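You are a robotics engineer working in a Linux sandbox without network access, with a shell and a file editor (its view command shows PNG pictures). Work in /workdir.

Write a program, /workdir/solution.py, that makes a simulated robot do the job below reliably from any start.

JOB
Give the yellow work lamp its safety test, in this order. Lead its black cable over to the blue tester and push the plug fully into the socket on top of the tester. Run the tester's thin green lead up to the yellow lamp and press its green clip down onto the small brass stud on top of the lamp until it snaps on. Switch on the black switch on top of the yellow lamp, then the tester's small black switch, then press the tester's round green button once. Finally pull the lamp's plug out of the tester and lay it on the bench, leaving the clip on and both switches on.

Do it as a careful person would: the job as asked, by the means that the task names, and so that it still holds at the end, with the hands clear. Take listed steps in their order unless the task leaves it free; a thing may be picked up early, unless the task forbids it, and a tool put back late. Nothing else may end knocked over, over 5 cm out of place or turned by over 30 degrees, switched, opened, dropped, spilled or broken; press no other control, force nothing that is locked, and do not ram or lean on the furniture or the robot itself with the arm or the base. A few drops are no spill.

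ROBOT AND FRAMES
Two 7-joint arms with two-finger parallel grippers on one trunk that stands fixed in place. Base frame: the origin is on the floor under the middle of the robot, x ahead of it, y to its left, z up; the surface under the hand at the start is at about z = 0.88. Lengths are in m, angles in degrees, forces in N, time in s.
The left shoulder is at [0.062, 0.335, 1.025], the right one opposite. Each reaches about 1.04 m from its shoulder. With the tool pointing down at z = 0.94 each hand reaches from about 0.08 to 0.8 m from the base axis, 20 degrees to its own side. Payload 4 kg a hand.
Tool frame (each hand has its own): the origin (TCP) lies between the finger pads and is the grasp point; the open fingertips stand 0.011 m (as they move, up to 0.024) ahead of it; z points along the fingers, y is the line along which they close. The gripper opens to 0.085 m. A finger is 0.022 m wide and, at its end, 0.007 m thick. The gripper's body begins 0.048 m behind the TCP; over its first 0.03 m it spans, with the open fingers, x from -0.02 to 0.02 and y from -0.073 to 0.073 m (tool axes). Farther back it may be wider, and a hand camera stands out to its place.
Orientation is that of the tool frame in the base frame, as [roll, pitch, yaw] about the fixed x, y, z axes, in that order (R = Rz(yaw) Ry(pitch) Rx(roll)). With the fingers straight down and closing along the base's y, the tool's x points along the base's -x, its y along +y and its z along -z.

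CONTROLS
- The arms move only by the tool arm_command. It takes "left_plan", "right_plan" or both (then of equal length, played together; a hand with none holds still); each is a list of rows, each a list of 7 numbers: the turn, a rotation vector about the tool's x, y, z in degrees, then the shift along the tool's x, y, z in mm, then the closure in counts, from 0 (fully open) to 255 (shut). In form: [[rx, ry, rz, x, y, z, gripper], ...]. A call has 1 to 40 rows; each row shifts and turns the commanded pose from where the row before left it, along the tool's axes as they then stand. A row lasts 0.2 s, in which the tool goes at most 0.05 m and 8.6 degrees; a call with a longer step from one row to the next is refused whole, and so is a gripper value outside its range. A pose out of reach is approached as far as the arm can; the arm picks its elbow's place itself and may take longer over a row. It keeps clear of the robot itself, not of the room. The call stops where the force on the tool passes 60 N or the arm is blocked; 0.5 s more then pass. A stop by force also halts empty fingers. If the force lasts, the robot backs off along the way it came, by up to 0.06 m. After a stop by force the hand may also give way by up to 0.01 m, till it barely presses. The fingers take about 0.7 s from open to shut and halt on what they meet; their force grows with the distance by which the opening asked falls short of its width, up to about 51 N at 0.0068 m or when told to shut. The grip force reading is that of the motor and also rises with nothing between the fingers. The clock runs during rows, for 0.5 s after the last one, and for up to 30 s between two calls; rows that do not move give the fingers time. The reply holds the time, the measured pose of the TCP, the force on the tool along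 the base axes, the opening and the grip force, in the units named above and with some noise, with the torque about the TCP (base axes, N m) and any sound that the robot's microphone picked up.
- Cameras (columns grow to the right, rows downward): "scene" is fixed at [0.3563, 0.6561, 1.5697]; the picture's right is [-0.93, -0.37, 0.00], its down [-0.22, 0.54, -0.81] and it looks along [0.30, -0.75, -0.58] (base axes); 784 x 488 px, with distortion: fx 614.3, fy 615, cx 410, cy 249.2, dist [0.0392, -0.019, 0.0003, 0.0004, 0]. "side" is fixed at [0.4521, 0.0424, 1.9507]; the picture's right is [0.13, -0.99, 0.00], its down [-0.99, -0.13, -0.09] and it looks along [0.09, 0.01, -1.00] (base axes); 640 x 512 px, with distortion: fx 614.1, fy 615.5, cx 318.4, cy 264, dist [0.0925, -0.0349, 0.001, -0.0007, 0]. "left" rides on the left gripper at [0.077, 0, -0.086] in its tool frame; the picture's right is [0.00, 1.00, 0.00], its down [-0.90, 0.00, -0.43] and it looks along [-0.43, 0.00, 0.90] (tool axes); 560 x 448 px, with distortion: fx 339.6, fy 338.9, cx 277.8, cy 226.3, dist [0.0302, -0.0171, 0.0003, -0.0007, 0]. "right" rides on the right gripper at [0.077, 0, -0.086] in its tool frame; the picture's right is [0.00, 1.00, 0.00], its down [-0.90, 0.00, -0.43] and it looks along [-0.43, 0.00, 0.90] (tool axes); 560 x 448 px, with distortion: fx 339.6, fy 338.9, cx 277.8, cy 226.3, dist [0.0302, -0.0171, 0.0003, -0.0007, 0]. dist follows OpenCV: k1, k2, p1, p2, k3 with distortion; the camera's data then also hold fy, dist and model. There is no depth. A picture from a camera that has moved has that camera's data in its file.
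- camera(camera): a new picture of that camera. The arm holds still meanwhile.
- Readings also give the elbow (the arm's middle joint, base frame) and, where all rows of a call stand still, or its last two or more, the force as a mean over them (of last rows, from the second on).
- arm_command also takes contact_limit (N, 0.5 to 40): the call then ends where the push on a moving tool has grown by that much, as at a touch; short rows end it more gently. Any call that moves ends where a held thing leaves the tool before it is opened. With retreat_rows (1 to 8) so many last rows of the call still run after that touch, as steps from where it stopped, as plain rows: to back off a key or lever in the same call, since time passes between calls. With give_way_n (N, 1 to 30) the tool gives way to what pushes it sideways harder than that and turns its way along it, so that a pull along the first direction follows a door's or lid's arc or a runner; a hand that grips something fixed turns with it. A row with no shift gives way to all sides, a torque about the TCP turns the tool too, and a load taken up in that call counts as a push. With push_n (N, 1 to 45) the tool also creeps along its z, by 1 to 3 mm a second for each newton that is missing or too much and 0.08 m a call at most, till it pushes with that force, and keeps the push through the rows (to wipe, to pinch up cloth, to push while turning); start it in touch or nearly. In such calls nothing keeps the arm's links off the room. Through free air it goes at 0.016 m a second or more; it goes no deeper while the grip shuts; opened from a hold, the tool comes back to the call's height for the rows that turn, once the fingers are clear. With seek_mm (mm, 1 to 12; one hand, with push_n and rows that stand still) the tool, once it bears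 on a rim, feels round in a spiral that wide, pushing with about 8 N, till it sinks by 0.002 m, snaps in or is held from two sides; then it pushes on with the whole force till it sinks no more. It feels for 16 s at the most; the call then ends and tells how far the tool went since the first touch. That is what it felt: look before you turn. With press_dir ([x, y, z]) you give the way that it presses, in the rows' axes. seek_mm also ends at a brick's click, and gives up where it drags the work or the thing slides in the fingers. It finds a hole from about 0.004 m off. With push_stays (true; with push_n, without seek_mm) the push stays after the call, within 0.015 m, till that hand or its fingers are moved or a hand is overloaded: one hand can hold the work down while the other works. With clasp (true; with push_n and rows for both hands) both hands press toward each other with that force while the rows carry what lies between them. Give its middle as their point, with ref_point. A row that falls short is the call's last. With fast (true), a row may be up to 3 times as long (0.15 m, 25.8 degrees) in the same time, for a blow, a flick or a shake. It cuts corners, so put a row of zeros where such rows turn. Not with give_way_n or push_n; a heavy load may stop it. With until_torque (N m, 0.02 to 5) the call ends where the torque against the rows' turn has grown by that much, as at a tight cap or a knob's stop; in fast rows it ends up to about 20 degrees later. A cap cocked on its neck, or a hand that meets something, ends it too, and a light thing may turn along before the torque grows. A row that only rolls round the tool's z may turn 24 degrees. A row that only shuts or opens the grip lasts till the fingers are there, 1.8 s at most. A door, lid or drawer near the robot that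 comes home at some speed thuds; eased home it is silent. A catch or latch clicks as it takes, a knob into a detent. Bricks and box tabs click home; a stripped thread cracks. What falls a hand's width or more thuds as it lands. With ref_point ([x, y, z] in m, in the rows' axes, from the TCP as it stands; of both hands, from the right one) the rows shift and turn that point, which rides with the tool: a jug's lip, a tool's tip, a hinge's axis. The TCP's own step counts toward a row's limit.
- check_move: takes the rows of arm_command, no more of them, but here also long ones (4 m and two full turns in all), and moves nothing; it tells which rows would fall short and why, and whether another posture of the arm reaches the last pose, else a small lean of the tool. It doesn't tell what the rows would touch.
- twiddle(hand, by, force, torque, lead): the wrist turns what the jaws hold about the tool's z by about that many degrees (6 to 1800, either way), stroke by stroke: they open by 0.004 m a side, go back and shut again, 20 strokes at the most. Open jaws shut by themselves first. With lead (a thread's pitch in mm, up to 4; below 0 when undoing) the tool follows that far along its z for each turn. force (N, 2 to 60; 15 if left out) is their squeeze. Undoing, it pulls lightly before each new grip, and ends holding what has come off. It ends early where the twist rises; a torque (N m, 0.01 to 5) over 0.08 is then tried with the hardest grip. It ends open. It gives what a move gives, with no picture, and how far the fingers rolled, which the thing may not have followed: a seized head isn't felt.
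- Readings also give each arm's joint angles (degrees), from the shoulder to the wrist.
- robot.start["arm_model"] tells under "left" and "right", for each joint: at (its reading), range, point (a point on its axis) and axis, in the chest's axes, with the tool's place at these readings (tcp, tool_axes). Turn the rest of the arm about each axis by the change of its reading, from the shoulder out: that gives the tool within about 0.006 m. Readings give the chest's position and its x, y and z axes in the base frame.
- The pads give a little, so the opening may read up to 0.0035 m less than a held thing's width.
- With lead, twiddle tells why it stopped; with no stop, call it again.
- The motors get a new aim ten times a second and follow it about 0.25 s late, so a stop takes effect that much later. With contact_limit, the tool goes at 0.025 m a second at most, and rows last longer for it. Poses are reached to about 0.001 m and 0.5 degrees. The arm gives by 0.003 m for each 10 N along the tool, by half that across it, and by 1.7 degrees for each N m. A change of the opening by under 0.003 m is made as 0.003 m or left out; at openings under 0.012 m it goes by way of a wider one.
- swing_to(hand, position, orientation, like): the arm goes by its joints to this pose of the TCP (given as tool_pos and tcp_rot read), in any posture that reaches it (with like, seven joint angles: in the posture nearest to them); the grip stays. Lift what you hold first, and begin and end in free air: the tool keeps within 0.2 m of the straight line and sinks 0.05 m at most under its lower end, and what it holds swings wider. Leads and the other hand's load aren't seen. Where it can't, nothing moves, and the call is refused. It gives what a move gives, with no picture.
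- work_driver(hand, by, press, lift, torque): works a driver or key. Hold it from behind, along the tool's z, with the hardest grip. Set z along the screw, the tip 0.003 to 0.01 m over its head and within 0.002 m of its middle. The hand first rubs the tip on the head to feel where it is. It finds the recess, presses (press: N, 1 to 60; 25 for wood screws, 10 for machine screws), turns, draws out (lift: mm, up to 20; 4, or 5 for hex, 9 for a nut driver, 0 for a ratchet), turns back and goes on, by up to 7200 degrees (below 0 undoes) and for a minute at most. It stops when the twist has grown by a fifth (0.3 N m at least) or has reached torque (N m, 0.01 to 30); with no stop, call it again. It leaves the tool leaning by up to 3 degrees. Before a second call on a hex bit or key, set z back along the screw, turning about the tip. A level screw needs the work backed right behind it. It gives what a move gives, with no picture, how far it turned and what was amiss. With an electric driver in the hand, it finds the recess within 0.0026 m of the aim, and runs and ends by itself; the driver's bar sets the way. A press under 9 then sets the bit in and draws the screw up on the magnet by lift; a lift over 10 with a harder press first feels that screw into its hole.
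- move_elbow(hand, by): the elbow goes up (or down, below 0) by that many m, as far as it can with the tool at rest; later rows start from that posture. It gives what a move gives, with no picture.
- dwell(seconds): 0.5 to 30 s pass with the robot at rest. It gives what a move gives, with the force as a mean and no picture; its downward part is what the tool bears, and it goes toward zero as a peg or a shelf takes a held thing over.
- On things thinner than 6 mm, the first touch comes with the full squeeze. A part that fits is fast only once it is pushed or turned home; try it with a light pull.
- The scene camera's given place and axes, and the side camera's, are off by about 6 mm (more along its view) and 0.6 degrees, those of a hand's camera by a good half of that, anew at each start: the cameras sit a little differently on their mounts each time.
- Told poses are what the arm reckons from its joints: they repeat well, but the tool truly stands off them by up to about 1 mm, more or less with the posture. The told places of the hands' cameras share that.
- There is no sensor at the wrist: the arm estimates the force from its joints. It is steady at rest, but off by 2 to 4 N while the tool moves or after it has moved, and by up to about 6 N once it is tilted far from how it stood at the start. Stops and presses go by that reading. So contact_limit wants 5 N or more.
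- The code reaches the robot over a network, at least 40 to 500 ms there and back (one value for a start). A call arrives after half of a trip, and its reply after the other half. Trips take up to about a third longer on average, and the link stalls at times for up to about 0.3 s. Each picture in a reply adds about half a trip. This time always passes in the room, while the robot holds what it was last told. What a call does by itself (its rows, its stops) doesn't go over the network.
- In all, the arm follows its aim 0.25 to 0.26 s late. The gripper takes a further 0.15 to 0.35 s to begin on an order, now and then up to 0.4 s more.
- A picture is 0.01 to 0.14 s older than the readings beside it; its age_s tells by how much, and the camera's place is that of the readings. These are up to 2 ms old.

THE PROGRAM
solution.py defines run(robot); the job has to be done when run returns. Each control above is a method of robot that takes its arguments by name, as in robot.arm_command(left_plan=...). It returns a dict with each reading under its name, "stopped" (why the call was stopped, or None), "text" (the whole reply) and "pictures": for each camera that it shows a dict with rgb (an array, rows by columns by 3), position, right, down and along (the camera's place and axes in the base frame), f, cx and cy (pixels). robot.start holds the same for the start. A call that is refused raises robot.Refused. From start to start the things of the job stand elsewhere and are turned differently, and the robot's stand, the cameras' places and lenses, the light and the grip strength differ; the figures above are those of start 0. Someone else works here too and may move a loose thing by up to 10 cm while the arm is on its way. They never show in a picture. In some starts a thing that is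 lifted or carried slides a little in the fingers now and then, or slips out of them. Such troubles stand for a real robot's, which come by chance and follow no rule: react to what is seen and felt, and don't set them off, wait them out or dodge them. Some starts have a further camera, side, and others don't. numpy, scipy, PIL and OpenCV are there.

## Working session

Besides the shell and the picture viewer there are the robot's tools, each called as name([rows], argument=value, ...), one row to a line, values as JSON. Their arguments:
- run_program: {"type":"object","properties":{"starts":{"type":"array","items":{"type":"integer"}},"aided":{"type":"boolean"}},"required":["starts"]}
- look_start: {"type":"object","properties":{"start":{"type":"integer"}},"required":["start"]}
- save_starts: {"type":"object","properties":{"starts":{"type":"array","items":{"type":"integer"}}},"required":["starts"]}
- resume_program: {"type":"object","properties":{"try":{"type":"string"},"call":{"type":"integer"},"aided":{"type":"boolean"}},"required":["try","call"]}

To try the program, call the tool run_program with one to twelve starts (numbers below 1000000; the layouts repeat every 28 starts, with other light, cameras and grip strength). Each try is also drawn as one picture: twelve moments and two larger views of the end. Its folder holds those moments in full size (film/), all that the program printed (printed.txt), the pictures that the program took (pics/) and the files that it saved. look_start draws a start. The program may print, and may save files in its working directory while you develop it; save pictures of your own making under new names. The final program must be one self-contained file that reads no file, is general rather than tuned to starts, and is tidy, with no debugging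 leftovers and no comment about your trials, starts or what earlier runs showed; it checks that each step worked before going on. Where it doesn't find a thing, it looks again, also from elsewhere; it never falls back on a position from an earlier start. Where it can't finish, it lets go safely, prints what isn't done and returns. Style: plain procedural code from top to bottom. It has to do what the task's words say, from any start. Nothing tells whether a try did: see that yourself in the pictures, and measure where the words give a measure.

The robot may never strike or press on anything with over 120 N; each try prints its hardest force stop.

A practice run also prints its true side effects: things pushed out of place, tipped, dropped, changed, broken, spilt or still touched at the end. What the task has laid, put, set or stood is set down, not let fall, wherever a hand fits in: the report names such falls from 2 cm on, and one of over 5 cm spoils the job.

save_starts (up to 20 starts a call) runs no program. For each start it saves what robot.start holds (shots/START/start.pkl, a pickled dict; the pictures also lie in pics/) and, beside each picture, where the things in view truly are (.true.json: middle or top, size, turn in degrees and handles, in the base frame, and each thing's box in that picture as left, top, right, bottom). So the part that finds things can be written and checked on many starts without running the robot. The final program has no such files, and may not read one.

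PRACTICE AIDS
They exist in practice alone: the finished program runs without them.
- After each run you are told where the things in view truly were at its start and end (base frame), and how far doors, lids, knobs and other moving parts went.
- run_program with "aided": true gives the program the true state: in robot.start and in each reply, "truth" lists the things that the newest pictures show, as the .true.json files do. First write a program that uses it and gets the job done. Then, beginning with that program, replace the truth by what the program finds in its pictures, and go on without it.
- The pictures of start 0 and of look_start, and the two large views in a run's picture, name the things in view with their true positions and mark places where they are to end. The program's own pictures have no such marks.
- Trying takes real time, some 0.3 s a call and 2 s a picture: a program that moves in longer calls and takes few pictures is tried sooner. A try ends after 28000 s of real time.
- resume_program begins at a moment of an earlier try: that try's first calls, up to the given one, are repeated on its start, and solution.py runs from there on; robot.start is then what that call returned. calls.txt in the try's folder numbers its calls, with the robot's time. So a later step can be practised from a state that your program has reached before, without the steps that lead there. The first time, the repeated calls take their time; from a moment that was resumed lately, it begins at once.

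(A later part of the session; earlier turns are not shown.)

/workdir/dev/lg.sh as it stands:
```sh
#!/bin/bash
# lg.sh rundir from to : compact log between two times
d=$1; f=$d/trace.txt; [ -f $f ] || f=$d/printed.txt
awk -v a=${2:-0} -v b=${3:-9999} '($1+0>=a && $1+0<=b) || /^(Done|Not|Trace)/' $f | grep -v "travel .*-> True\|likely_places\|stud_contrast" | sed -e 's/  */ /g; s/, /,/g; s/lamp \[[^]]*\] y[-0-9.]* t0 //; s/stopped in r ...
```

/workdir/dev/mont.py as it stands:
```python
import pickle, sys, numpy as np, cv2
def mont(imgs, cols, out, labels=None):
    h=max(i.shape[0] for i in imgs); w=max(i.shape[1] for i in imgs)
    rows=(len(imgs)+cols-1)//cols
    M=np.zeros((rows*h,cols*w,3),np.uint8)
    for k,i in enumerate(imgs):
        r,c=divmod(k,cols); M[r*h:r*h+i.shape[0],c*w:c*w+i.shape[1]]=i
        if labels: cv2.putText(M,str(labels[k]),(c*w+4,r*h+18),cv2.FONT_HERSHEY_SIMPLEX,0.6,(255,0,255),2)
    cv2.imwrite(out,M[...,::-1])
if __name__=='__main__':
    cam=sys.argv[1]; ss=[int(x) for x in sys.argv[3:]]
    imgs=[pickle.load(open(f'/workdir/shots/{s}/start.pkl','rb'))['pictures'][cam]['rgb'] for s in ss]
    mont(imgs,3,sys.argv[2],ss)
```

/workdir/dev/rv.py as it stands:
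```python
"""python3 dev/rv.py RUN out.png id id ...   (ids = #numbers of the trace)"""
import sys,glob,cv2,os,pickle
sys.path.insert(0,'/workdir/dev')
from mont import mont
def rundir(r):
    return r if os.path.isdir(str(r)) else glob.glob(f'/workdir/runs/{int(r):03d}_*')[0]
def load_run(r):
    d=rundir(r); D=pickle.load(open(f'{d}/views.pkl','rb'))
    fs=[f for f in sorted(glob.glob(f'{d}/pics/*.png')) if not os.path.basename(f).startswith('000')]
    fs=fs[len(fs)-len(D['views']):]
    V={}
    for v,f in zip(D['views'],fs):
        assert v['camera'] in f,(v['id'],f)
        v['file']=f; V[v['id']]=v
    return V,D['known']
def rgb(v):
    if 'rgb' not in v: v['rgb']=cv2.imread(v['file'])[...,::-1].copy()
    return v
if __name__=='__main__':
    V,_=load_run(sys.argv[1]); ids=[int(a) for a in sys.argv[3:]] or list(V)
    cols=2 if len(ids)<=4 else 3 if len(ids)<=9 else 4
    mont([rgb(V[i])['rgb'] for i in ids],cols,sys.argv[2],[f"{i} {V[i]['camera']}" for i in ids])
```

View /tmp/a.png

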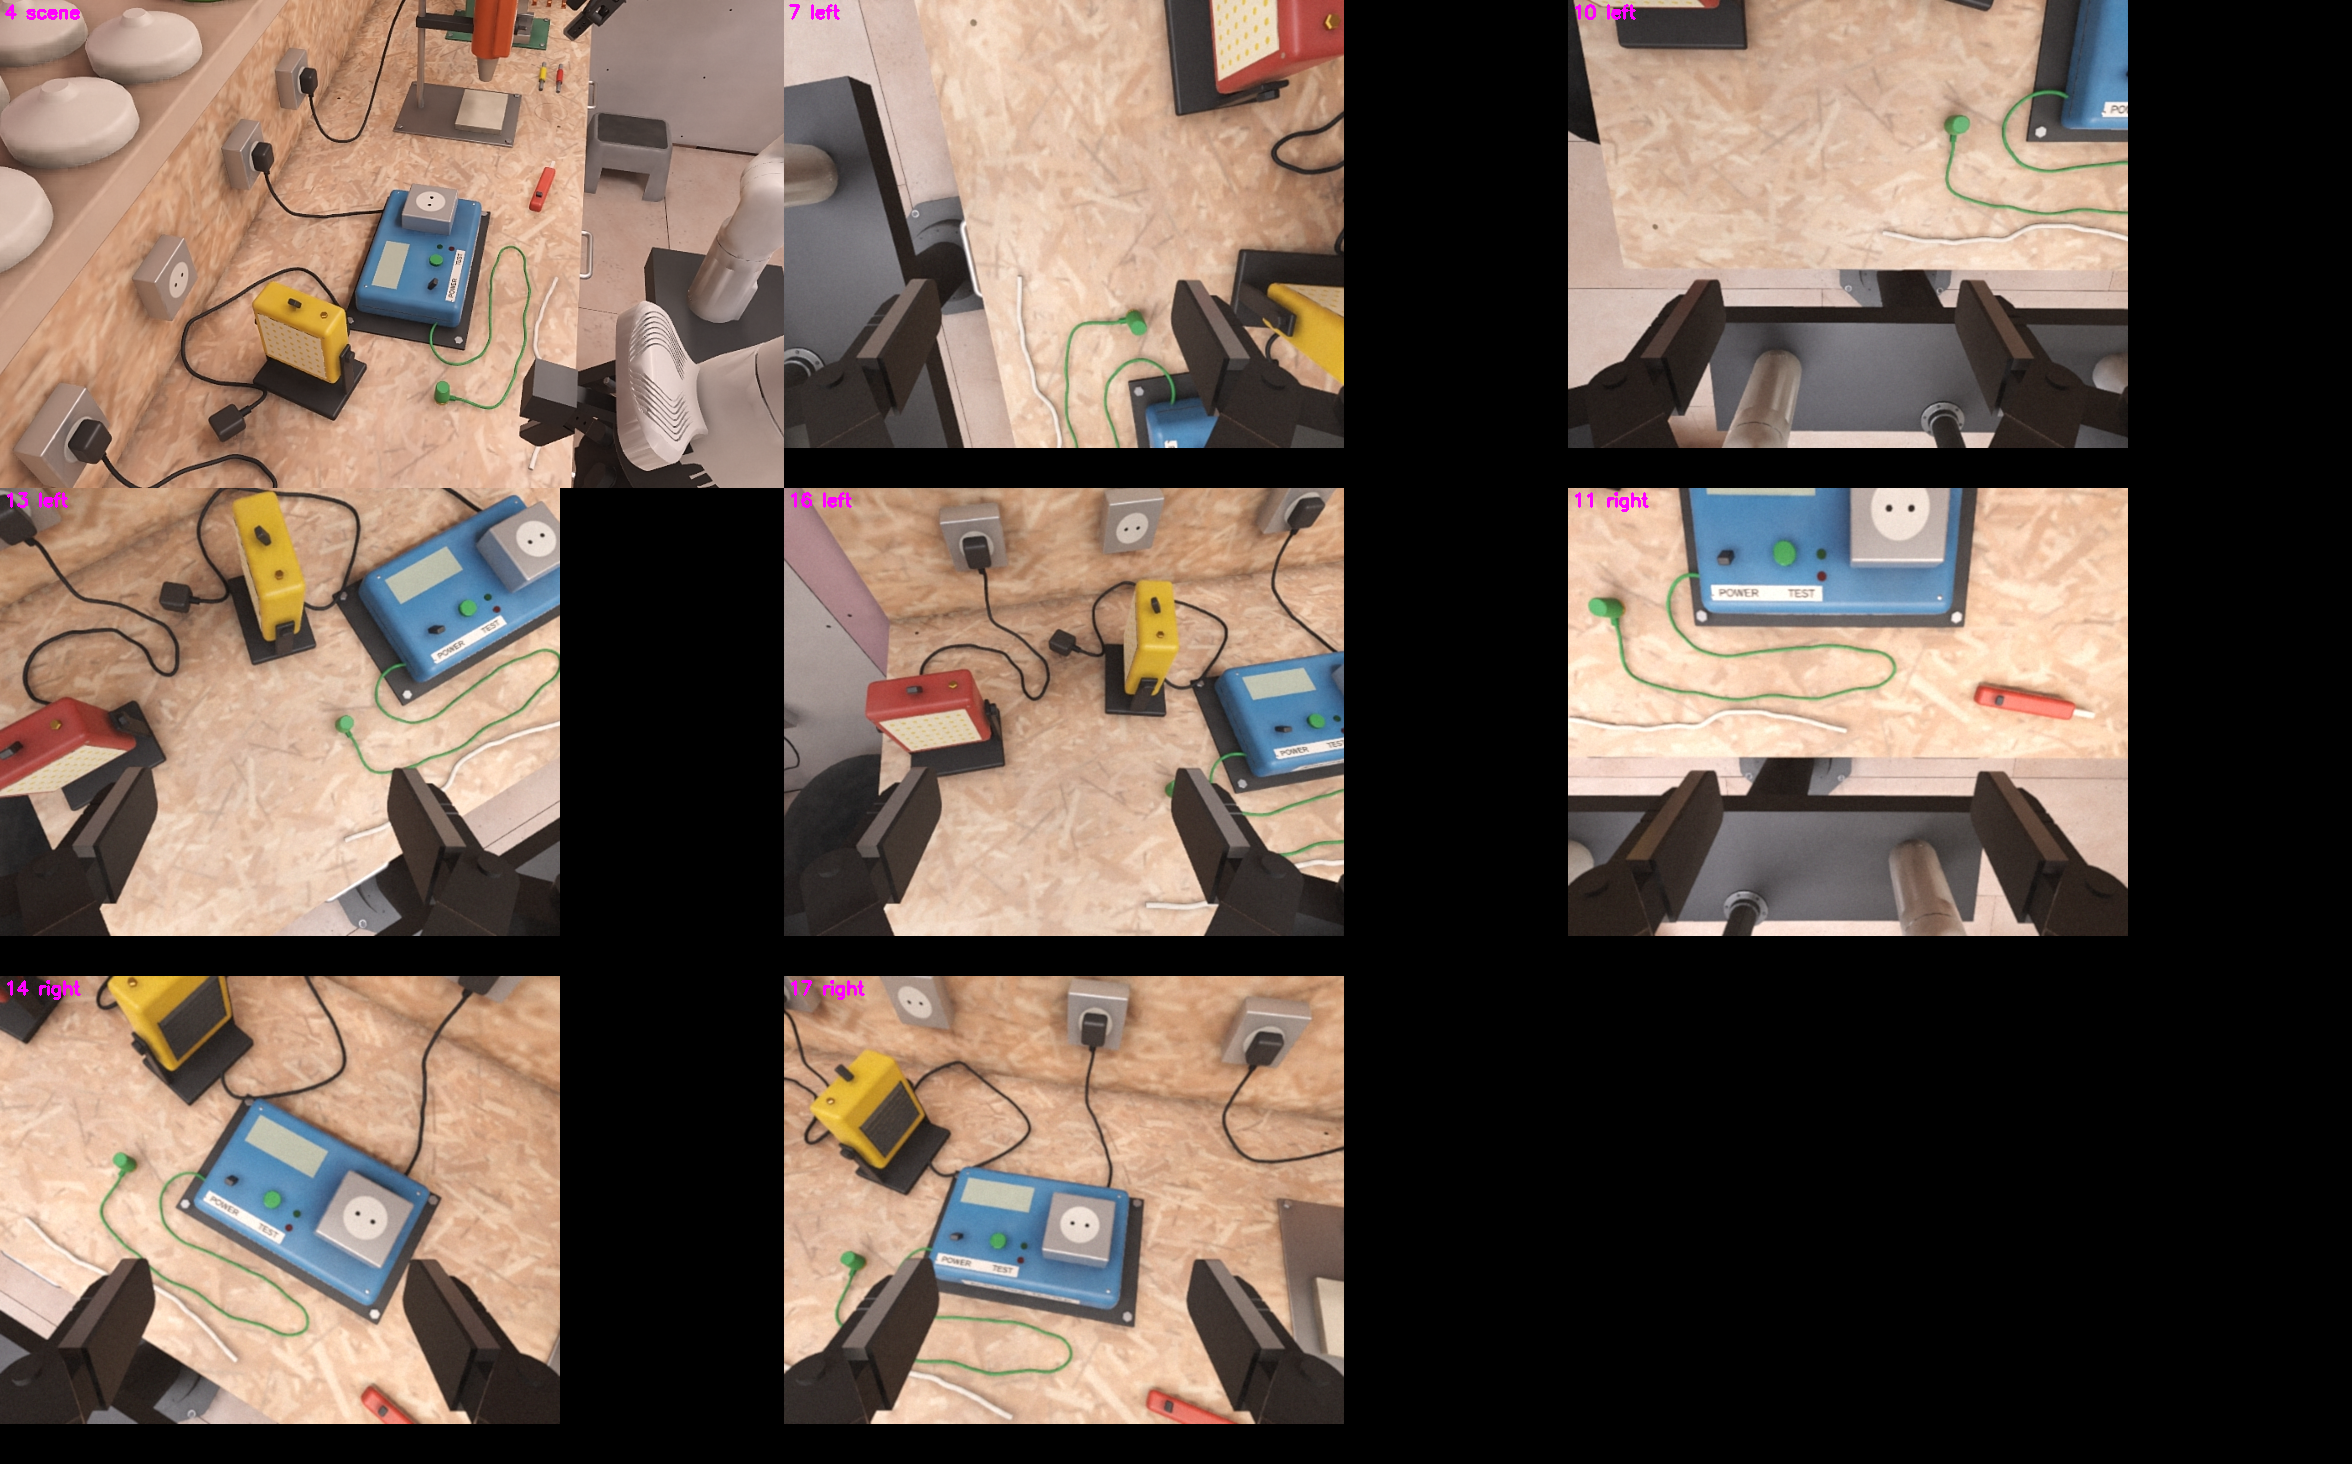

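```bash
cd /workdir; W=150 dev/lg.sh runs/012_start23 158 560 | grep -v "^Done\|pic scene\|pic side\|arm_c LR\|fit (v.*\.\.8)\|swing\|move_\|find_l\|survey\|take_hold .* G" | sed 's/plug \[0.6,-0.195,0.979\] y-90.0 t[01]//; s/ q \[[^]]*\]//' | awk '!(/pic/ && last ~ /pic/) {print} {last=$0}' | head -150
```

```text
 161.9 #65 arm_c L 12 [475.5,120.3,990.1] [-179.7,-20,-0.3] F [-0.1,2.1,-1] w 0.0853 
 161.9 #66 pic left  clip [0.52,0.12,0.897] y-90.0 t0
 166.2 #67 arm_c L 10 [453,54.9,941] [179.4,-60.2,45.5] F [-3.3,2.3,-0.9] w 0.0853 
 166.2 ELBOW OFF 0.049 predicted [64,44,-3,93,56,83,-141]
 166.2 #68 pic left  clip [0.52,0.12,0.897] y-90.0 t0
 166.2 pose_in (v66,v68) clip [0.519,0.121,0.898] -> ([[518.7,121.1,897] [0.1,1,-89.2]],0.874)
 166.2 plan_carry clip G -> ((left,[[-1.9,1.6,19.7] [180,-10,-40]]),(left,[[-5,1.8,20.5] [180,-20,-20]]),(left,[[-2.3,0.8,19.7] [180,-10,-20]])..40)
 174.8 #69 arm_c L 24 [525.5,129,971.5] [179.3,-9.2,-129.2] F [-0.2,-1.3,0.6] w 0.0424 
 174.8 ELBOW OFF 0.078 predicted [2,36,-30,75,9,75,100]
 177.2 #71 pic left  clip [0.52,0.12,0.897] y-90.0 t0
 177.2 fit (v71) [[518.7,121.1,897] [0.1,1,-89.2]] (14,8,5..5) -> ([[519,120.4,897.1] [0,0.7,-89.6]],0.893)
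 181.8 #72 arm_c L 14 {'contact_limit': 12} [520.6,121.7,916.9] [179.6,-9.6,-129.7] F [0.5,0.3,2.3] w 0.0424 
 183.6 #73 arm_c L 1 [520.6,121.7,916.9] [179.6,-9.6,-129.6] F [0.6,0.2,2.4] w 0.0224 
 183.6 take_hold -> left cpu 1.0
 183.6 snap_clip left
 185.6 #74 arm_c L 5 [520.3,121.5,957.2] [179.6,-9.6,-129.7] F [1.2,-1.2,-0.8] w 0.0224 
 185.6 check_lamp left arr(2,4)
 189.6 #75 arm_c L 12 [474.7,434.5,1164] [-179.8,-20.1,-90.1] F [1.1,-0.7,0.4] w 0.0224 
 189.6 #76 pic left  clip [0.475,0.428,1.145] y-50.0 t10
 189.6 fit (v76) [[475.5,390.4,880] [0,-0,-71]] -> ([[475.7,389.5,880] [0,-0,-71.1]],0.765)
 189.6 check_lamp -> v76 cpu 0.5
 189.6 best_goal left clip G -> [[488.7,351.7,1071] [0,0,-30]]
 193.5 #77 arm_c L 9 [487,353.9,1111.2] [-179.8,-10.2,-70.1] F [0.5,-0.3,0.3] w 0.0224 
 193.5 #78 pic left  clip [0.488,0.352,1.091] y-31.0 t1
 193.5 fit (v78) [[487.9,351.6,1091.5] [0,-0.3,-30.1]] -> ([[487.4,352.4,1091] [-0.6,-0.6,-31.4]],0.822)
 195.7 #79 arm_c L 2 [487.3,352.9,1099.3] [-179.6,-9.4,-68.8] F [-0.2,1.3,1.7] w 0.0224 
 197.1 #80 arm_c L 2 [488.9,353,1099.6] [-179.6,-9.4,-68.8] F [-0.3,0.8,0.3] w 0.0224 
 198.6 #81 arm_c L 2 [488.1,353,1098.5] [-180,-9.2,-68.7] F [0.7,1.1,0.6] w 0.0224 
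 200.0 #82 arm_c L 2 [488,353.1,1099.8] [-179.5,-9.4,-68.8] F [1,0.8,0.2] w 0.0224 
 203.1 #83 arm_c L 12 {'contact_limit': 6} [488.3,353,1087.1] [-179.6,-9.4,-68.8] F [0.3,0.5,2] w 0.0224 ['STOP 10 (left han
 205.6 #84 arm_c L 7 {'push_n': 18} [488.2,352.9,1087.1] [-179.3,-9.6,-68.8] F [-1.6,0.7,17.1] w 0.0224 
 208.0 #85 arm_c L 7 {'push_n': 30} [488.2,353.2,1086.8] [-179.1,-9.7,-68.9] F [-3.5,0.8,28.9] w 0.0219 
 210.1 #86 arm_c L 5 {'push_n': 2} [488.5,353.1,1086.9] [-179.6,-9.4,-68.8] F [0.3,-0.2,1.9] w 0.0219 
 227.8 #87 arm_c L 7 {'push_n': 20,'seek_mm': 4} [487.8,352.8,1086.8] [-179.4,-9.8,-68.8] F [-0.4,-3.2,9] w 0.0219 ['the lef
 230.2 #88 arm_c L 7 {'push_n': 45} [487.7,352.9,1086.6] [-178.6,-10.2,-69.2] F [-7,-2.6,44.7] w 0.0219 
 232.7 #89 arm_c L 7 [487.6,352.9,1086.6] [-178.3,-10.3,-69.3] F [-8.6,-2.6,52.7] w 0.0219 
 234.8 #90 arm_c L 5 {'push_n': 2} [488.6,354.7,1086.8] [-179.7,-9.6,-68.7] F [0,-1.2,3.1] w 0.0219 
 236.8 #91 arm_c L 5 [488,354.2,1116.1] [-179.7,-9.6,-68.7] F [0.9,0.5,-1.2] w 0.0219 
 236.8 check_lamp left arr(2,4)
 239.2 #92 arm_c L 5 [463.9,431,1163.4] [-179.8,-19.8,-74.9] F [1.9,0.2,-0.1] w 0.0219 
 239.2 #93 pic left  clip [0.466,0.426,1.144] y-34.0 t10
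 239.2 fit (v93) [[475.7,389.5,880] [0,-0,-71.1]] -> ([[475.5,389.7,880] [0,-0,-70.9]],0.788)
 239.2 check_lamp -> v93
 239.2 best_goal left clip G -> [[488.6,351.9,1071] [0,0,-30]]
 242.5 #94 arm_c L 6 [487.8,352.1,1110.2] [-179.5,-9.3,-68.7] F [1,1.1,0.7] w 0.0219 
 242.5 #95 pic left  clip [0.489,0.35,1.091] y-28.0 t1
 242.5 fit (v95) [[488.2,350.9,1090] [0.2,-0.1,-29.9]] -> ([[488.1,351,1090.3] [-1.3,1.9,-28.6]],0.787)
 244.6 #96 arm_c L 2 [487.2,352.2,1098.2] [-177.3,-9.9,-70.5] F [1.2,-0.7,0.7] w 0.0219 
 246.1 #97 arm_c L 2 [487.7,353.4,1098.5] [-177.3,-9.9,-70.4] F [0.9,-0.8,-0.3] w 0.0219 
 248.8 #98 arm_c L 12 {'contact_limit': 6} [487.8,353.4,1086.6] [-177.3,-9.9,-70.5] F [0.6,-0.2,2.7] w 0.0219 ['STOP 9 (left
 251.2 #99 arm_c L 7 {'push_n': 18} [487.7,353.5,1086.6] [-177,-10.1,-70.5] F [-1.2,0.3,17.8] w 0.0219 
 253.6 #100 arm_c L 7 {'push_n': 30} [487.5,353.5,1086.7] [-176.8,-10.2,-70.6] F [-2.7,0.7,29.6] w 0.0219 
 255.8 #101 arm_c L 5 {'push_n': 2} [487.9,353.5,1087.4] [-177.3,-9.9,-70.4] F [0.6,-0.1,1] w 0.0219 
 273.4 #102 arm_c L 7 {'push_n': 20,'seek_mm': 4} [487.2,353.4,1086.8] [-177.2,-10.2,-71.2] F [1.2,-2.8,8.8] w 0.0219 ['the 
 275.8 #103 arm_c L 7 {'push_n': 45} [486.9,353.6,1086.2] [-176.1,-10.3,-71] F [-5,-1.7,45.5] w 0.0219 
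 278.1 #104 arm_c L 7 [486.8,353.6,1086.1] [-175.8,-10.5,-71] F [-7.1,-1.5,53.8] w 0.0219 
 280.2 #105 arm_c L 5 {'push_n': 2} [487,355.2,1086] [-177.1,-9.9,-70.5] F [0.8,-1.5,3.3] w 0.0219 
 282.3 #106 arm_c L 5 [487.1,355.5,1115.2] [-177.1,-9.8,-70.4] F [-0.9,0.1,-1.4] w 0.0219 
 282.3 check_lamp left arr(2,4)
 284.7 #107 arm_c L 5 [465.1,432.3,1163.3] [179.8,-20,-74.9] F [0.5,0.3,0.6] w 0.0219 
 284.7 #108 pic left  clip [0.467,0.427,1.145] y-33.0 t10
 284.7 fit (v108) [[475.5,389.7,880] [0,-0,-70.9]] -> ([[475.4,389.6,880] [0,-0,-70.8]],0.786)
 284.7 check_lamp -> v108
 284.7 best_goal left clip G -> [[488.5,351.8,1071] [0,0,-10]]
 288.1 #109 arm_c L 7 [488,353.1,1110] [-177.2,-9.8,-50.7] F [0.1,-0.1,0.6] w 0.0219 
 288.1 #110 pic left  clip [0.491,0.352,1.091] y-8.0 t1
 288.1 fit (v110) [[489.3,352.5,1090.1] [0.1,0,-10.1]] -> ([[489,353,1089.6] [-1.2,1,-9.9]],0.835)
 290.3 #111 arm_c L 2 [487.1,352.2,1099.1] [-175.6,-9.5,-51.4] F [0.3,-0.5,1.2] w 0.0219 
 293.3 #112 arm_c L 12 {'contact_limit': 6} [487.5,352.1,1086.1] [-175.7,-9.5,-51.4] F [-0.6,0.2,2.2] w 0.0219 ['STOP 10 (l
 295.7 #113 arm_c L 7 {'push_n': 18} [487.3,352.2,1086] [-175.5,-9.8,-51.4] F [-2.3,0.8,16.7] w 0.0219 
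 298.1 #114 arm_c L 7 {'push_n': 30} [487.1,352.3,1086] [-175.2,-10.2,-51.1] F [-4.5,1.2,29.7] w 0.0219 
 300.2 #115 arm_c L 5 {'push_n': 2} [487.4,352.2,1086.1] [-175.7,-9.6,-50.9] F [0.5,0.1,0.8] w 0.0219 
 317.8 #116 arm_c L 7 {'push_n': 20,'seek_mm': 4} [488,353.7,1086.1] [-175.7,-9.8,-50.9] F [-1.9,0.2,6.1] w 0.0219 ['the lef
 320.2 #117 arm_c L 7 {'push_n': 45} [487.9,353.8,1085.9] [-175.2,-10.3,-51.1] F [-9.6,1.5,45.1] w 0.0219 
 322.6 #118 arm_c L 7 [487.9,353.8,1085.7] [-175,-10.5,-51.1] F [-9.7,1.6,51.2] w 0.0224 
 324.6 #119 arm_c L 5 {'push_n': 2} [488.8,353.5,1085.6] [-175.7,-9.8,-50.9] F [-0.9,0.8,1.9] w 0.0219 
 326.6 #120 arm_c L 5 [489,353.8,1114.8] [-175.7,-9.7,-50.9] F [0.2,0.5,-2.5] w 0.0219 
 326.6 snap_clip -> False cpu 2.6
 326.6 put_away left clip
 326.6 lay_down left clip
 326.6 best_goal left clip G -> [[600.8,95.3,896.4] [0,0,45]]
 331.5 #121 arm_c L 17 [599.8,94,935.8] [-175.7,-10,4] F [-0.5,0.6,-0.4] w 0.0219 
 334.0 #122 arm_c L 15 {'contact_limit': 6} [600.4,95.4,920.1] [-175.5,-9.9,3.9] F [-0.1,2,0.7] w 0.0219 ['STOP 8 (left hand)
 335.9 #123 arm_c L 1 [599.1,94.4,920.5] [-175.5,-9.9,3.9] F [-0.1,1.7,-0.3] w 0.0424 
 338.1 #124 arm_c L 6 [592.2,90.4,979.3] [-175.6,-9.9,3.9] F [1.2,-0.2,-0.3] w 0.0424 
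 338.1 lay_down -> True
 342.2 #125 arm_c L 13 [421,359.5,1271.2] [179.9,-34.7,-0.1] F [-0.8,1.7,-1] w 0.0853 
 349.6 #130 pic left  clip [0.606,0.099,0.899] y48.0 t17
 365.8 put_away -> None cpu 1.6
 374.0 #143 arm_c L 14 [565.5,100,990.8] [-180,-20.4,0] F [0.3,0.6,-1.3] w 0.0853 
 375.9 #145 pic left  clip [0.606,0.099,0.899] y48.0 t17
 379.6 #146 arm_c L 7 [528.4,78,956.6] [-179.8,-50.3,15] F [0.1,2,-1.8] w 0.0853 
 379.6 ELBOW OFF 0.069 predicted [53,27,1,113,75,47,-126]
 381.2 #148 pic left  clip [0.606,0.099,0.899] y48.0 t17
 381.2 pose_in (v145,v148) clip [0.607,0.103,0.912] -> ([[605,100.4,899.6] [-13.3,-5.3,-56]],0.628)
 381.2 plan_carry clip G -> ((left,[[-5,1.8,20.5] [180,-20,-20]]),(left,[[-2.3,0.8,19.7] [180,-10,-20]]),(left,[[1.9,-1.6,19.7] [180,-10,140]])..62)
 388.3 #149 arm_c L 19 [610.4,139.1,966] [168.3,-29.4,-71.5] F [1.2,0.1,1] w 0.0421 
 388.3 ELBOW OFF 0.068 predicted [-15,45,-36,70,-7,67,66]
 391.0 #151 pic left  clip [0.606,0.099,0.899] y48.0 t17
 391.0 fit (v151) [[605,100.4,899.6] [-13.3,-5.3,-56]] (14,8,5..5) -> ([[605.4,99.9,899.8] [-13.8,-5.5,-56]],0.441)
 395.3 #152 arm_c L 13 {'contact_limit': 12} [608.5,110,918.6] [167.8,-29.5,-71.4] F [1.9,0.7,3.3] w 0.0421 
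 397.1 #153 arm_c L 1 [608.6,110.1,919.1] [167.9,-29.5,-71.4] F [2,0.6,3.5] w 0.0219 
 397.1 take_hold -> left cpu 0.9
 397.1 snap_clip left
 399.1 #154 arm_c L 5 [608.2,110.4,959] [167.9,-29.5,-71.4] F [2.7,-0.1,-0.5] w 0.0219 
 399.1 check_lamp left arr(2,4)
 403.3 #155 arm_c L 13 [463.7,432.7,1164.3] [-179.9,-20.1,-75.1] F [1.6,0,-1.2] w 0.0219 
 403.3 #156 pic left  clip [0.466,0.427,1.142] y48.0 t2
 403.3 fit (v156) [[475.6,390.3,880] [0,0,109.3]] -> ([[475.6,389.8,880] [-0,0,109.2]],0.737)
 403.3 check_lamp -> v156 cpu 0.6
 403.3 best_goal left clip G -> [[462.5,427.6,1071] [0,0,-50]]
 406.2 #157 arm_c L 4 [460.8,433.1,1111.7] [-179.7,-20,-70.1] F [2.4,-0.9,0.4] w 0.0219 
 406.2 #158 pic left  clip [0.463,0.428,1.09] y53.0 t1
 406.2 fit (v158) [[462.7,428.2,1091.2] [0.3,-0.1,-50]] -> ([[462.1,428.1,1087.9] [-2.3,0.1,-50.4]],0.730)
 408.3 #159 arm_c L 2 [460.5,432.7,1103] [-177,-19.2,-70.5] F [1,0.5,0.9] w 0.0219 
 410.8 #160 arm_c L 12 {'contact_limit': 6} [460.5,432.7,1094.2] [-177.1,-19.2,-70.5] F [1.7,0,2.4] w 0.0219 ['STOP 8 (le
 413.3 #161 arm_c L 7 {'push_n': 18} [460.4,432.5,1093.7] [-176.7,-19.4,-70.6] F [-0.4,-0.2,17.9] w 0.0219 
 415.7 #162 arm_c L 7 {'push_n': 30} [460.1,432.7,1092.7] [-176.6,-19.4,-70.7] F [-2.7,0.2,29] w 0.0219 ['heard: snap']
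 417.7 #163 arm_c L 5 {'push_n': 2} [460.5,432.8,1092.6] [-177.3,-19.3,-70.5] F [1.8,0.7,-0.3] w 0.0219 
 419.4 #164 arm_c L 1 [460.8,432.5,1093.7] [-177.3,-19.3,-70.5] F [1.6,0.6,1] w 0.0383 
 421.7 #165 arm_c L 6 [454.2,446.5,1150.8] [-177.3,-19.3,-70.5] F [1.7,0.3,0] w 0.0383 
 421.7 snap_clip -> True cpu 1.0
 421.7 #166 pic left  clip [0.464,0.428,1.071] y54.0 t0
 421.7 fit (v166) [[462.5,427.6,1071] [0,0,-50]] (12,8,5..5) -> ([[463,427.3,1070.9] [-0.2,-0.3,-49.6]],0.608)
 421.7 clip_is_on v166 -> True
 421.7 switch_on lamp
 421.7 turn_lever left lamp arr(6,4,4)
 426.7 #167 arm_c L 12 [498.5,375.8,1119.7] [159.1,7.4,-122.7] F [-0.3,0.7,1.1] w 0.0224 
 426.7 #168 pic left  clip [0.464,0.428,1.071] y54.0 t0
 426.7 fit (v168) [[475.6,389.8,880] [-0,0,109.2]] -> ([[475.9,389.2,880] [0,-0,108.8]],0.691)
 430.2 #169 arm_c L 9 {'contact_limit': 8} [488.9,386.5,1083.3] [159.2,7.4,-123.2] F [-0.9,-0.3,2.7] w 0.0224 
 431.9 #170 arm_c L 1 [488.7,386.6,1083.3] [159.2,7.4,-123.1] F [-2.2,0,2.9] w 0.014 
 436.4 #171 arm_c L 13 [464.7,378.6,1080.7] [-166.2,39.8,-108.1] F [-1.6,0.3,-1.5] w 0.014 
 439.0 #172 arm_c L 1 [464.6,379,1081.5] [-166.3,39.8,-108.2] F [-1.7,1.8,-1.8] w 0.0219 ['heard: click']
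 440.9 #173 arm_c L 4 [447.5,357.9,1110.5] [-166.2,39.8,-108.2] F [-2.2,2.8,-2.7] w 0.0219 
 440.9 #174 pic left  clip [0.465,0.428,1.071] y53.0 t0
 440.9 fit (v174) [[475.9,389.2,1051] [30,-0,108.8]] (4,2) -> ([[475.9,389.2,1051] [30,-0,108.8]],0.000)
 440.9 fit (v174) [[475.9,389.2,1051] [-30,-0,108.8]] (4,2) -> ([[475.2,389.3,1050.3] [-30.1,-0.4,109]],0.897)
 440.9 switch_is_on v174 [[475.9,389.2,1051] [0,-0,108.8]] -> True
 440.9 turn_lever -> True
 440.9 switch_on -> True cpu 0.9
 440.9 switch_on tester
 447.3 #175 arm_c L 19 [419.4,359.7,1270.2] [-180,-35,-0.1] F [0.7,1.2,-2.5] w 0.0219 
 447.3 turn_lever right tester arr(6,4,4)
 451.6 #176 arm_c R 13 [525.6,-34.4,998.2] [-180,-40.1,0] F [0.4,1,-2.4] w 0.0224 
 456.1 #178 arm_c R 9 {'contact_limit': 8} [551.5,-34.5,967.1] [180,-40.1,0] F [0.9,-0.3,-1.1] w 0.0224 
 457.9 #179 arm_c R 1 [551.5,-35.1,967.4] [180,-40.1,-0.1] F [1.1,-1.7,-0.7] w 0.0119 
 461.6 #180 arm_c R 13 [575.6,-35.1,973] [179.7,5.3,0] F [-1.1,-4,-0.2] w 0.0119 
 463.1 #181 arm_c R 1 [576,-34,973.3] [179.9,4.9,0.1] F [0,-0.3,-0.4] w 0.0216 ['heard: click']
 465.0 #182 arm_c R 4 [579.3,-33.9,1012.7] [179.9,4.9,0.1] F [0.5,0.5,-0.6] w 0.0216 
```

View /workdir/runs/012_start23/film.png

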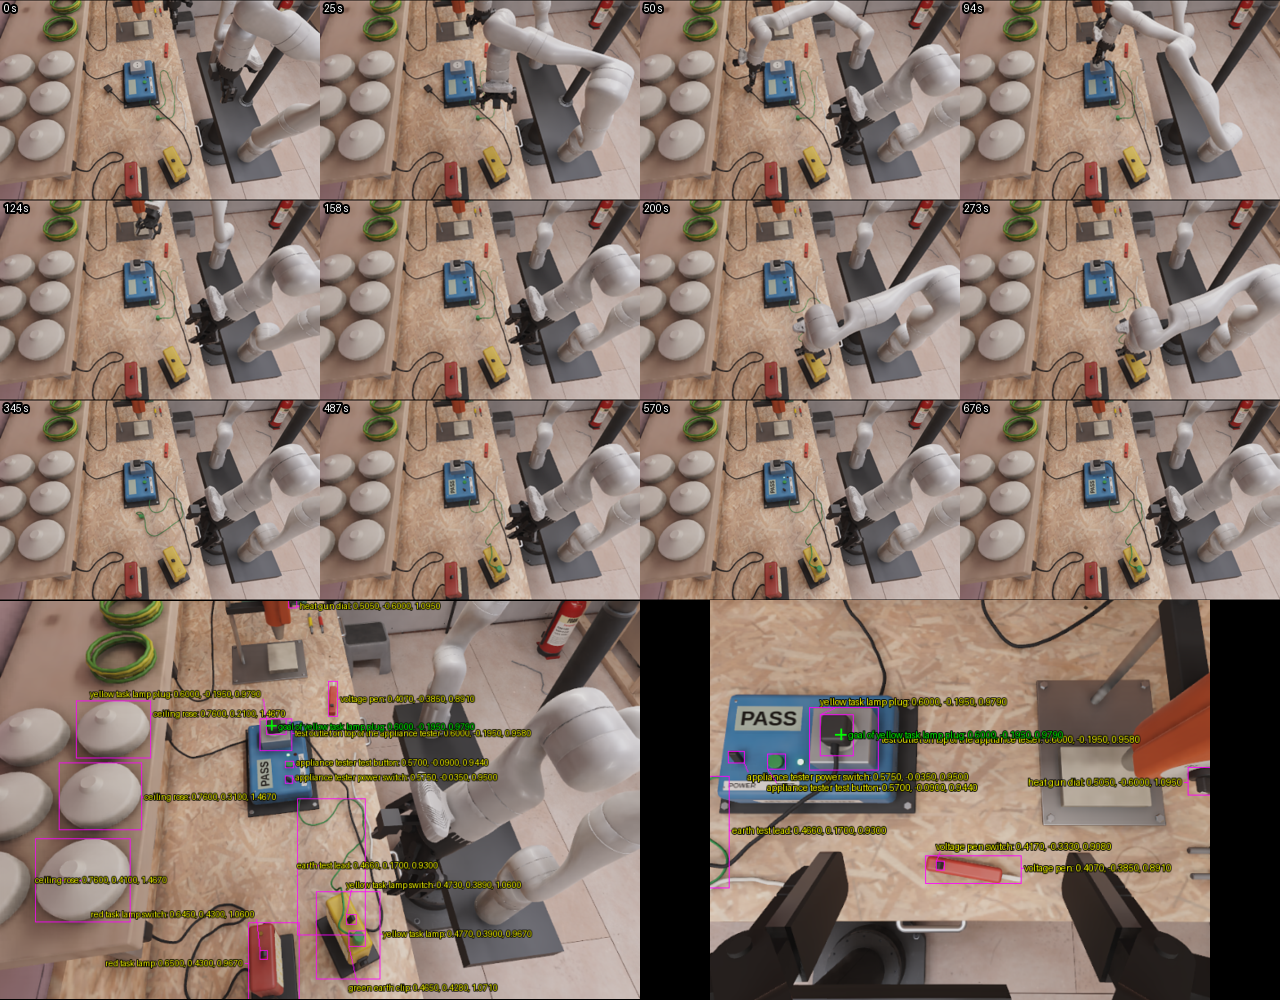

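```bash
cd /workdir; grep "stud_contrast" runs/012_start23/printed.txt | cut -c1-150|head -4; W=200 dev/lg.sh runs/012_start23 478 530 | grep -v "^Done\|pic scene\|pic side\|arm_c LR\|fit (v.*\.\.8)\|swing\|survey" | sed 's/plug \[0.6,-0.195,0.979\] y-90.0 t[01]//; s/clip \[0.465.*//' | head -40; grep travel runs/012_start23/printed.txt | grep False;  python3 dev/rv.py runs/012_start23 /tmp/a.png 7 10 13 16 76 168
```

```text
  39.8      stud_contrast (v7,v8,v10..8) [[475.5, 390.4, 880.0] [-0.0, 0.0, 109.0]] -> 0.000
  39.8      stud_contrast (v7,v8,v10..8) [[475.5, 390.4, 880.0] [0.0, -0.0, -71.0]] -> 0.0036746264
 365.8        stud_contrast (v130,v131,v133..8) [[475.6, 390.3, 880.0] [0.0, 0.0, 109.3]] -> 0.000
 365.8        stud_contrast (v130,v131,v133..8) [[475.6, 390.3, 880.0] [-0.0, -0.0, -70.7]] -> -0.003332436
 481.4 #191 dwell L 0 [419.3,360,1270.1] [-179.9,-35,-0.2] q [-15,-16,-3,88,-8,73,12] F [0.1,1.6,-1] w 0.0219 
 481.4 #192 pic right  
 481.4 display 0.46
 481.4 run_test -> True
 481.4 unplug
 481.4 take_hold plug G
 481.4 plan_carry plug G -> ((left,[[-0,-7.8,13.5] [180,-30,90]]),(left,[[-0,-10.8,12.9] [180,-40,90]]),(right,[[-0,-7.8,13.5] [180,-30,90]])..32)
 486.6 #193 arm_c R 13 [420.4,-359.2,1269.5] [179.7,-34.9,0.4] q [-9,-16,0,88,-5,73,9] F [0.1,-0.2,-1.9] w 0.0 
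 492.2 #194 arm_c L 19 [559.6,-193.6,1046.8] [178.4,-33.4,0.6] q [51,46,-17,47,43,73,-69] F [-0.3,1.6,-1.9] w 0.0621 
 492.2 #195 pic left  lamp [0.477,0.39,0.967] y108.0 t0
 492.2 fit (v195) [[601.4,-194.6,988.9] [3.6,-1.5,-89.9]] (14,8,5..5) -> ([[599.2,-194.6,987.6] [3.6,-1.5,-90.2]],0.637)
 496.4 #196 arm_c L 12 {'contact_limit': 12} [588.8,-194.4,999.8] [178.4,-33.4,0.7] q [49,50,-16,48,43,68,-70] F [-0.4,1.7,-0.7] w 0.0621 
 498.5 #197 arm_c L 1 [588.5,-193.9,1000.4] [178.4,-33.4,0.7] q [49,50,-16,48,43,68,-70] F [-1.2,3.5,-0.1] w 0.0365 
 498.5 take_hold -> left cpu 1.5
 502.4 #198 arm_c L 12 [589.3,-195.1,1001.5] [-178.9,-31.1,-0.8] q [50,53,-16,41,41,73,-65] F [-3.2,3.7,-6.3] w 0.0359 ['STOP 12 (left hand): the arm was blocked; the comm']
 502.4 #199 pic left  lamp [0.477,0.39,0.967] y108.0 t0
 502.4 fit (v199) [[597.4,-194.9,988.1] [1.1,0.9,-90.2]] -> ([[598.7,-194.9,988] [-0.8,1.3,-89.9]],0.706)
 502.4 lay_down left plug
 502.4 best_goal left plug G -> [[800.6,-25,910.6] [0,0,-135]]
 506.0 #200 arm_c L 16 [586.5,-189,1008.6] [170.9,-33.9,-13.5] q [40,41,-20,66,36,46,-53] F [-4.8,1.7,-3.5] w 0.044 ['STOP 8 (left hand)
 506.0 ELBOW OFF 0.234 predicted [8,63,-46,41,34,55,11]
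 506.0 travel left [[793.9,-18.2,944] [179.5,-31.9,-45.1]] [[-0.001,-0,0.02,0.028]] -> False
 506.0 lay_down -> False
 508.4 #201 arm_c L 1 [587,-188.6,1008.4] [170.9,-33.9,-13.5] q [39,41,-20,66,36,46,-53] F [0.9,1.1,-0.2] w 0.0848 
 510.7 #202 arm_c L 6 [566.8,-174.1,1056.2] [170.4,-33.6,-14.5] q [38,36,-22,67,33,49,-50] F [1.5,1.1,-1.7] w 0.0848 
 515.6 #203 arm_c L 16 [421.7,360.9,1269.2] [179.8,-35,-0.2] q [3,-16,8,89,-1,72,5] F [0.7,0.1,-1.6] w 0.0848 
 520.9 #207 pic left  
 520.9 #208 pic right  
 525.7 #210 pic left  
 525.7 #211 pic right  
 529.5 #213 pic left  
 529.5 #214 pic right  
Not done: unplug the lamp and lay the plug on the bench
 506.0      travel left [[793.9, -18.2, 944.0] [179.5, -31.9, -45.1]] [[-0.001, -0.0, 0.02, 0.028]] -> False
```

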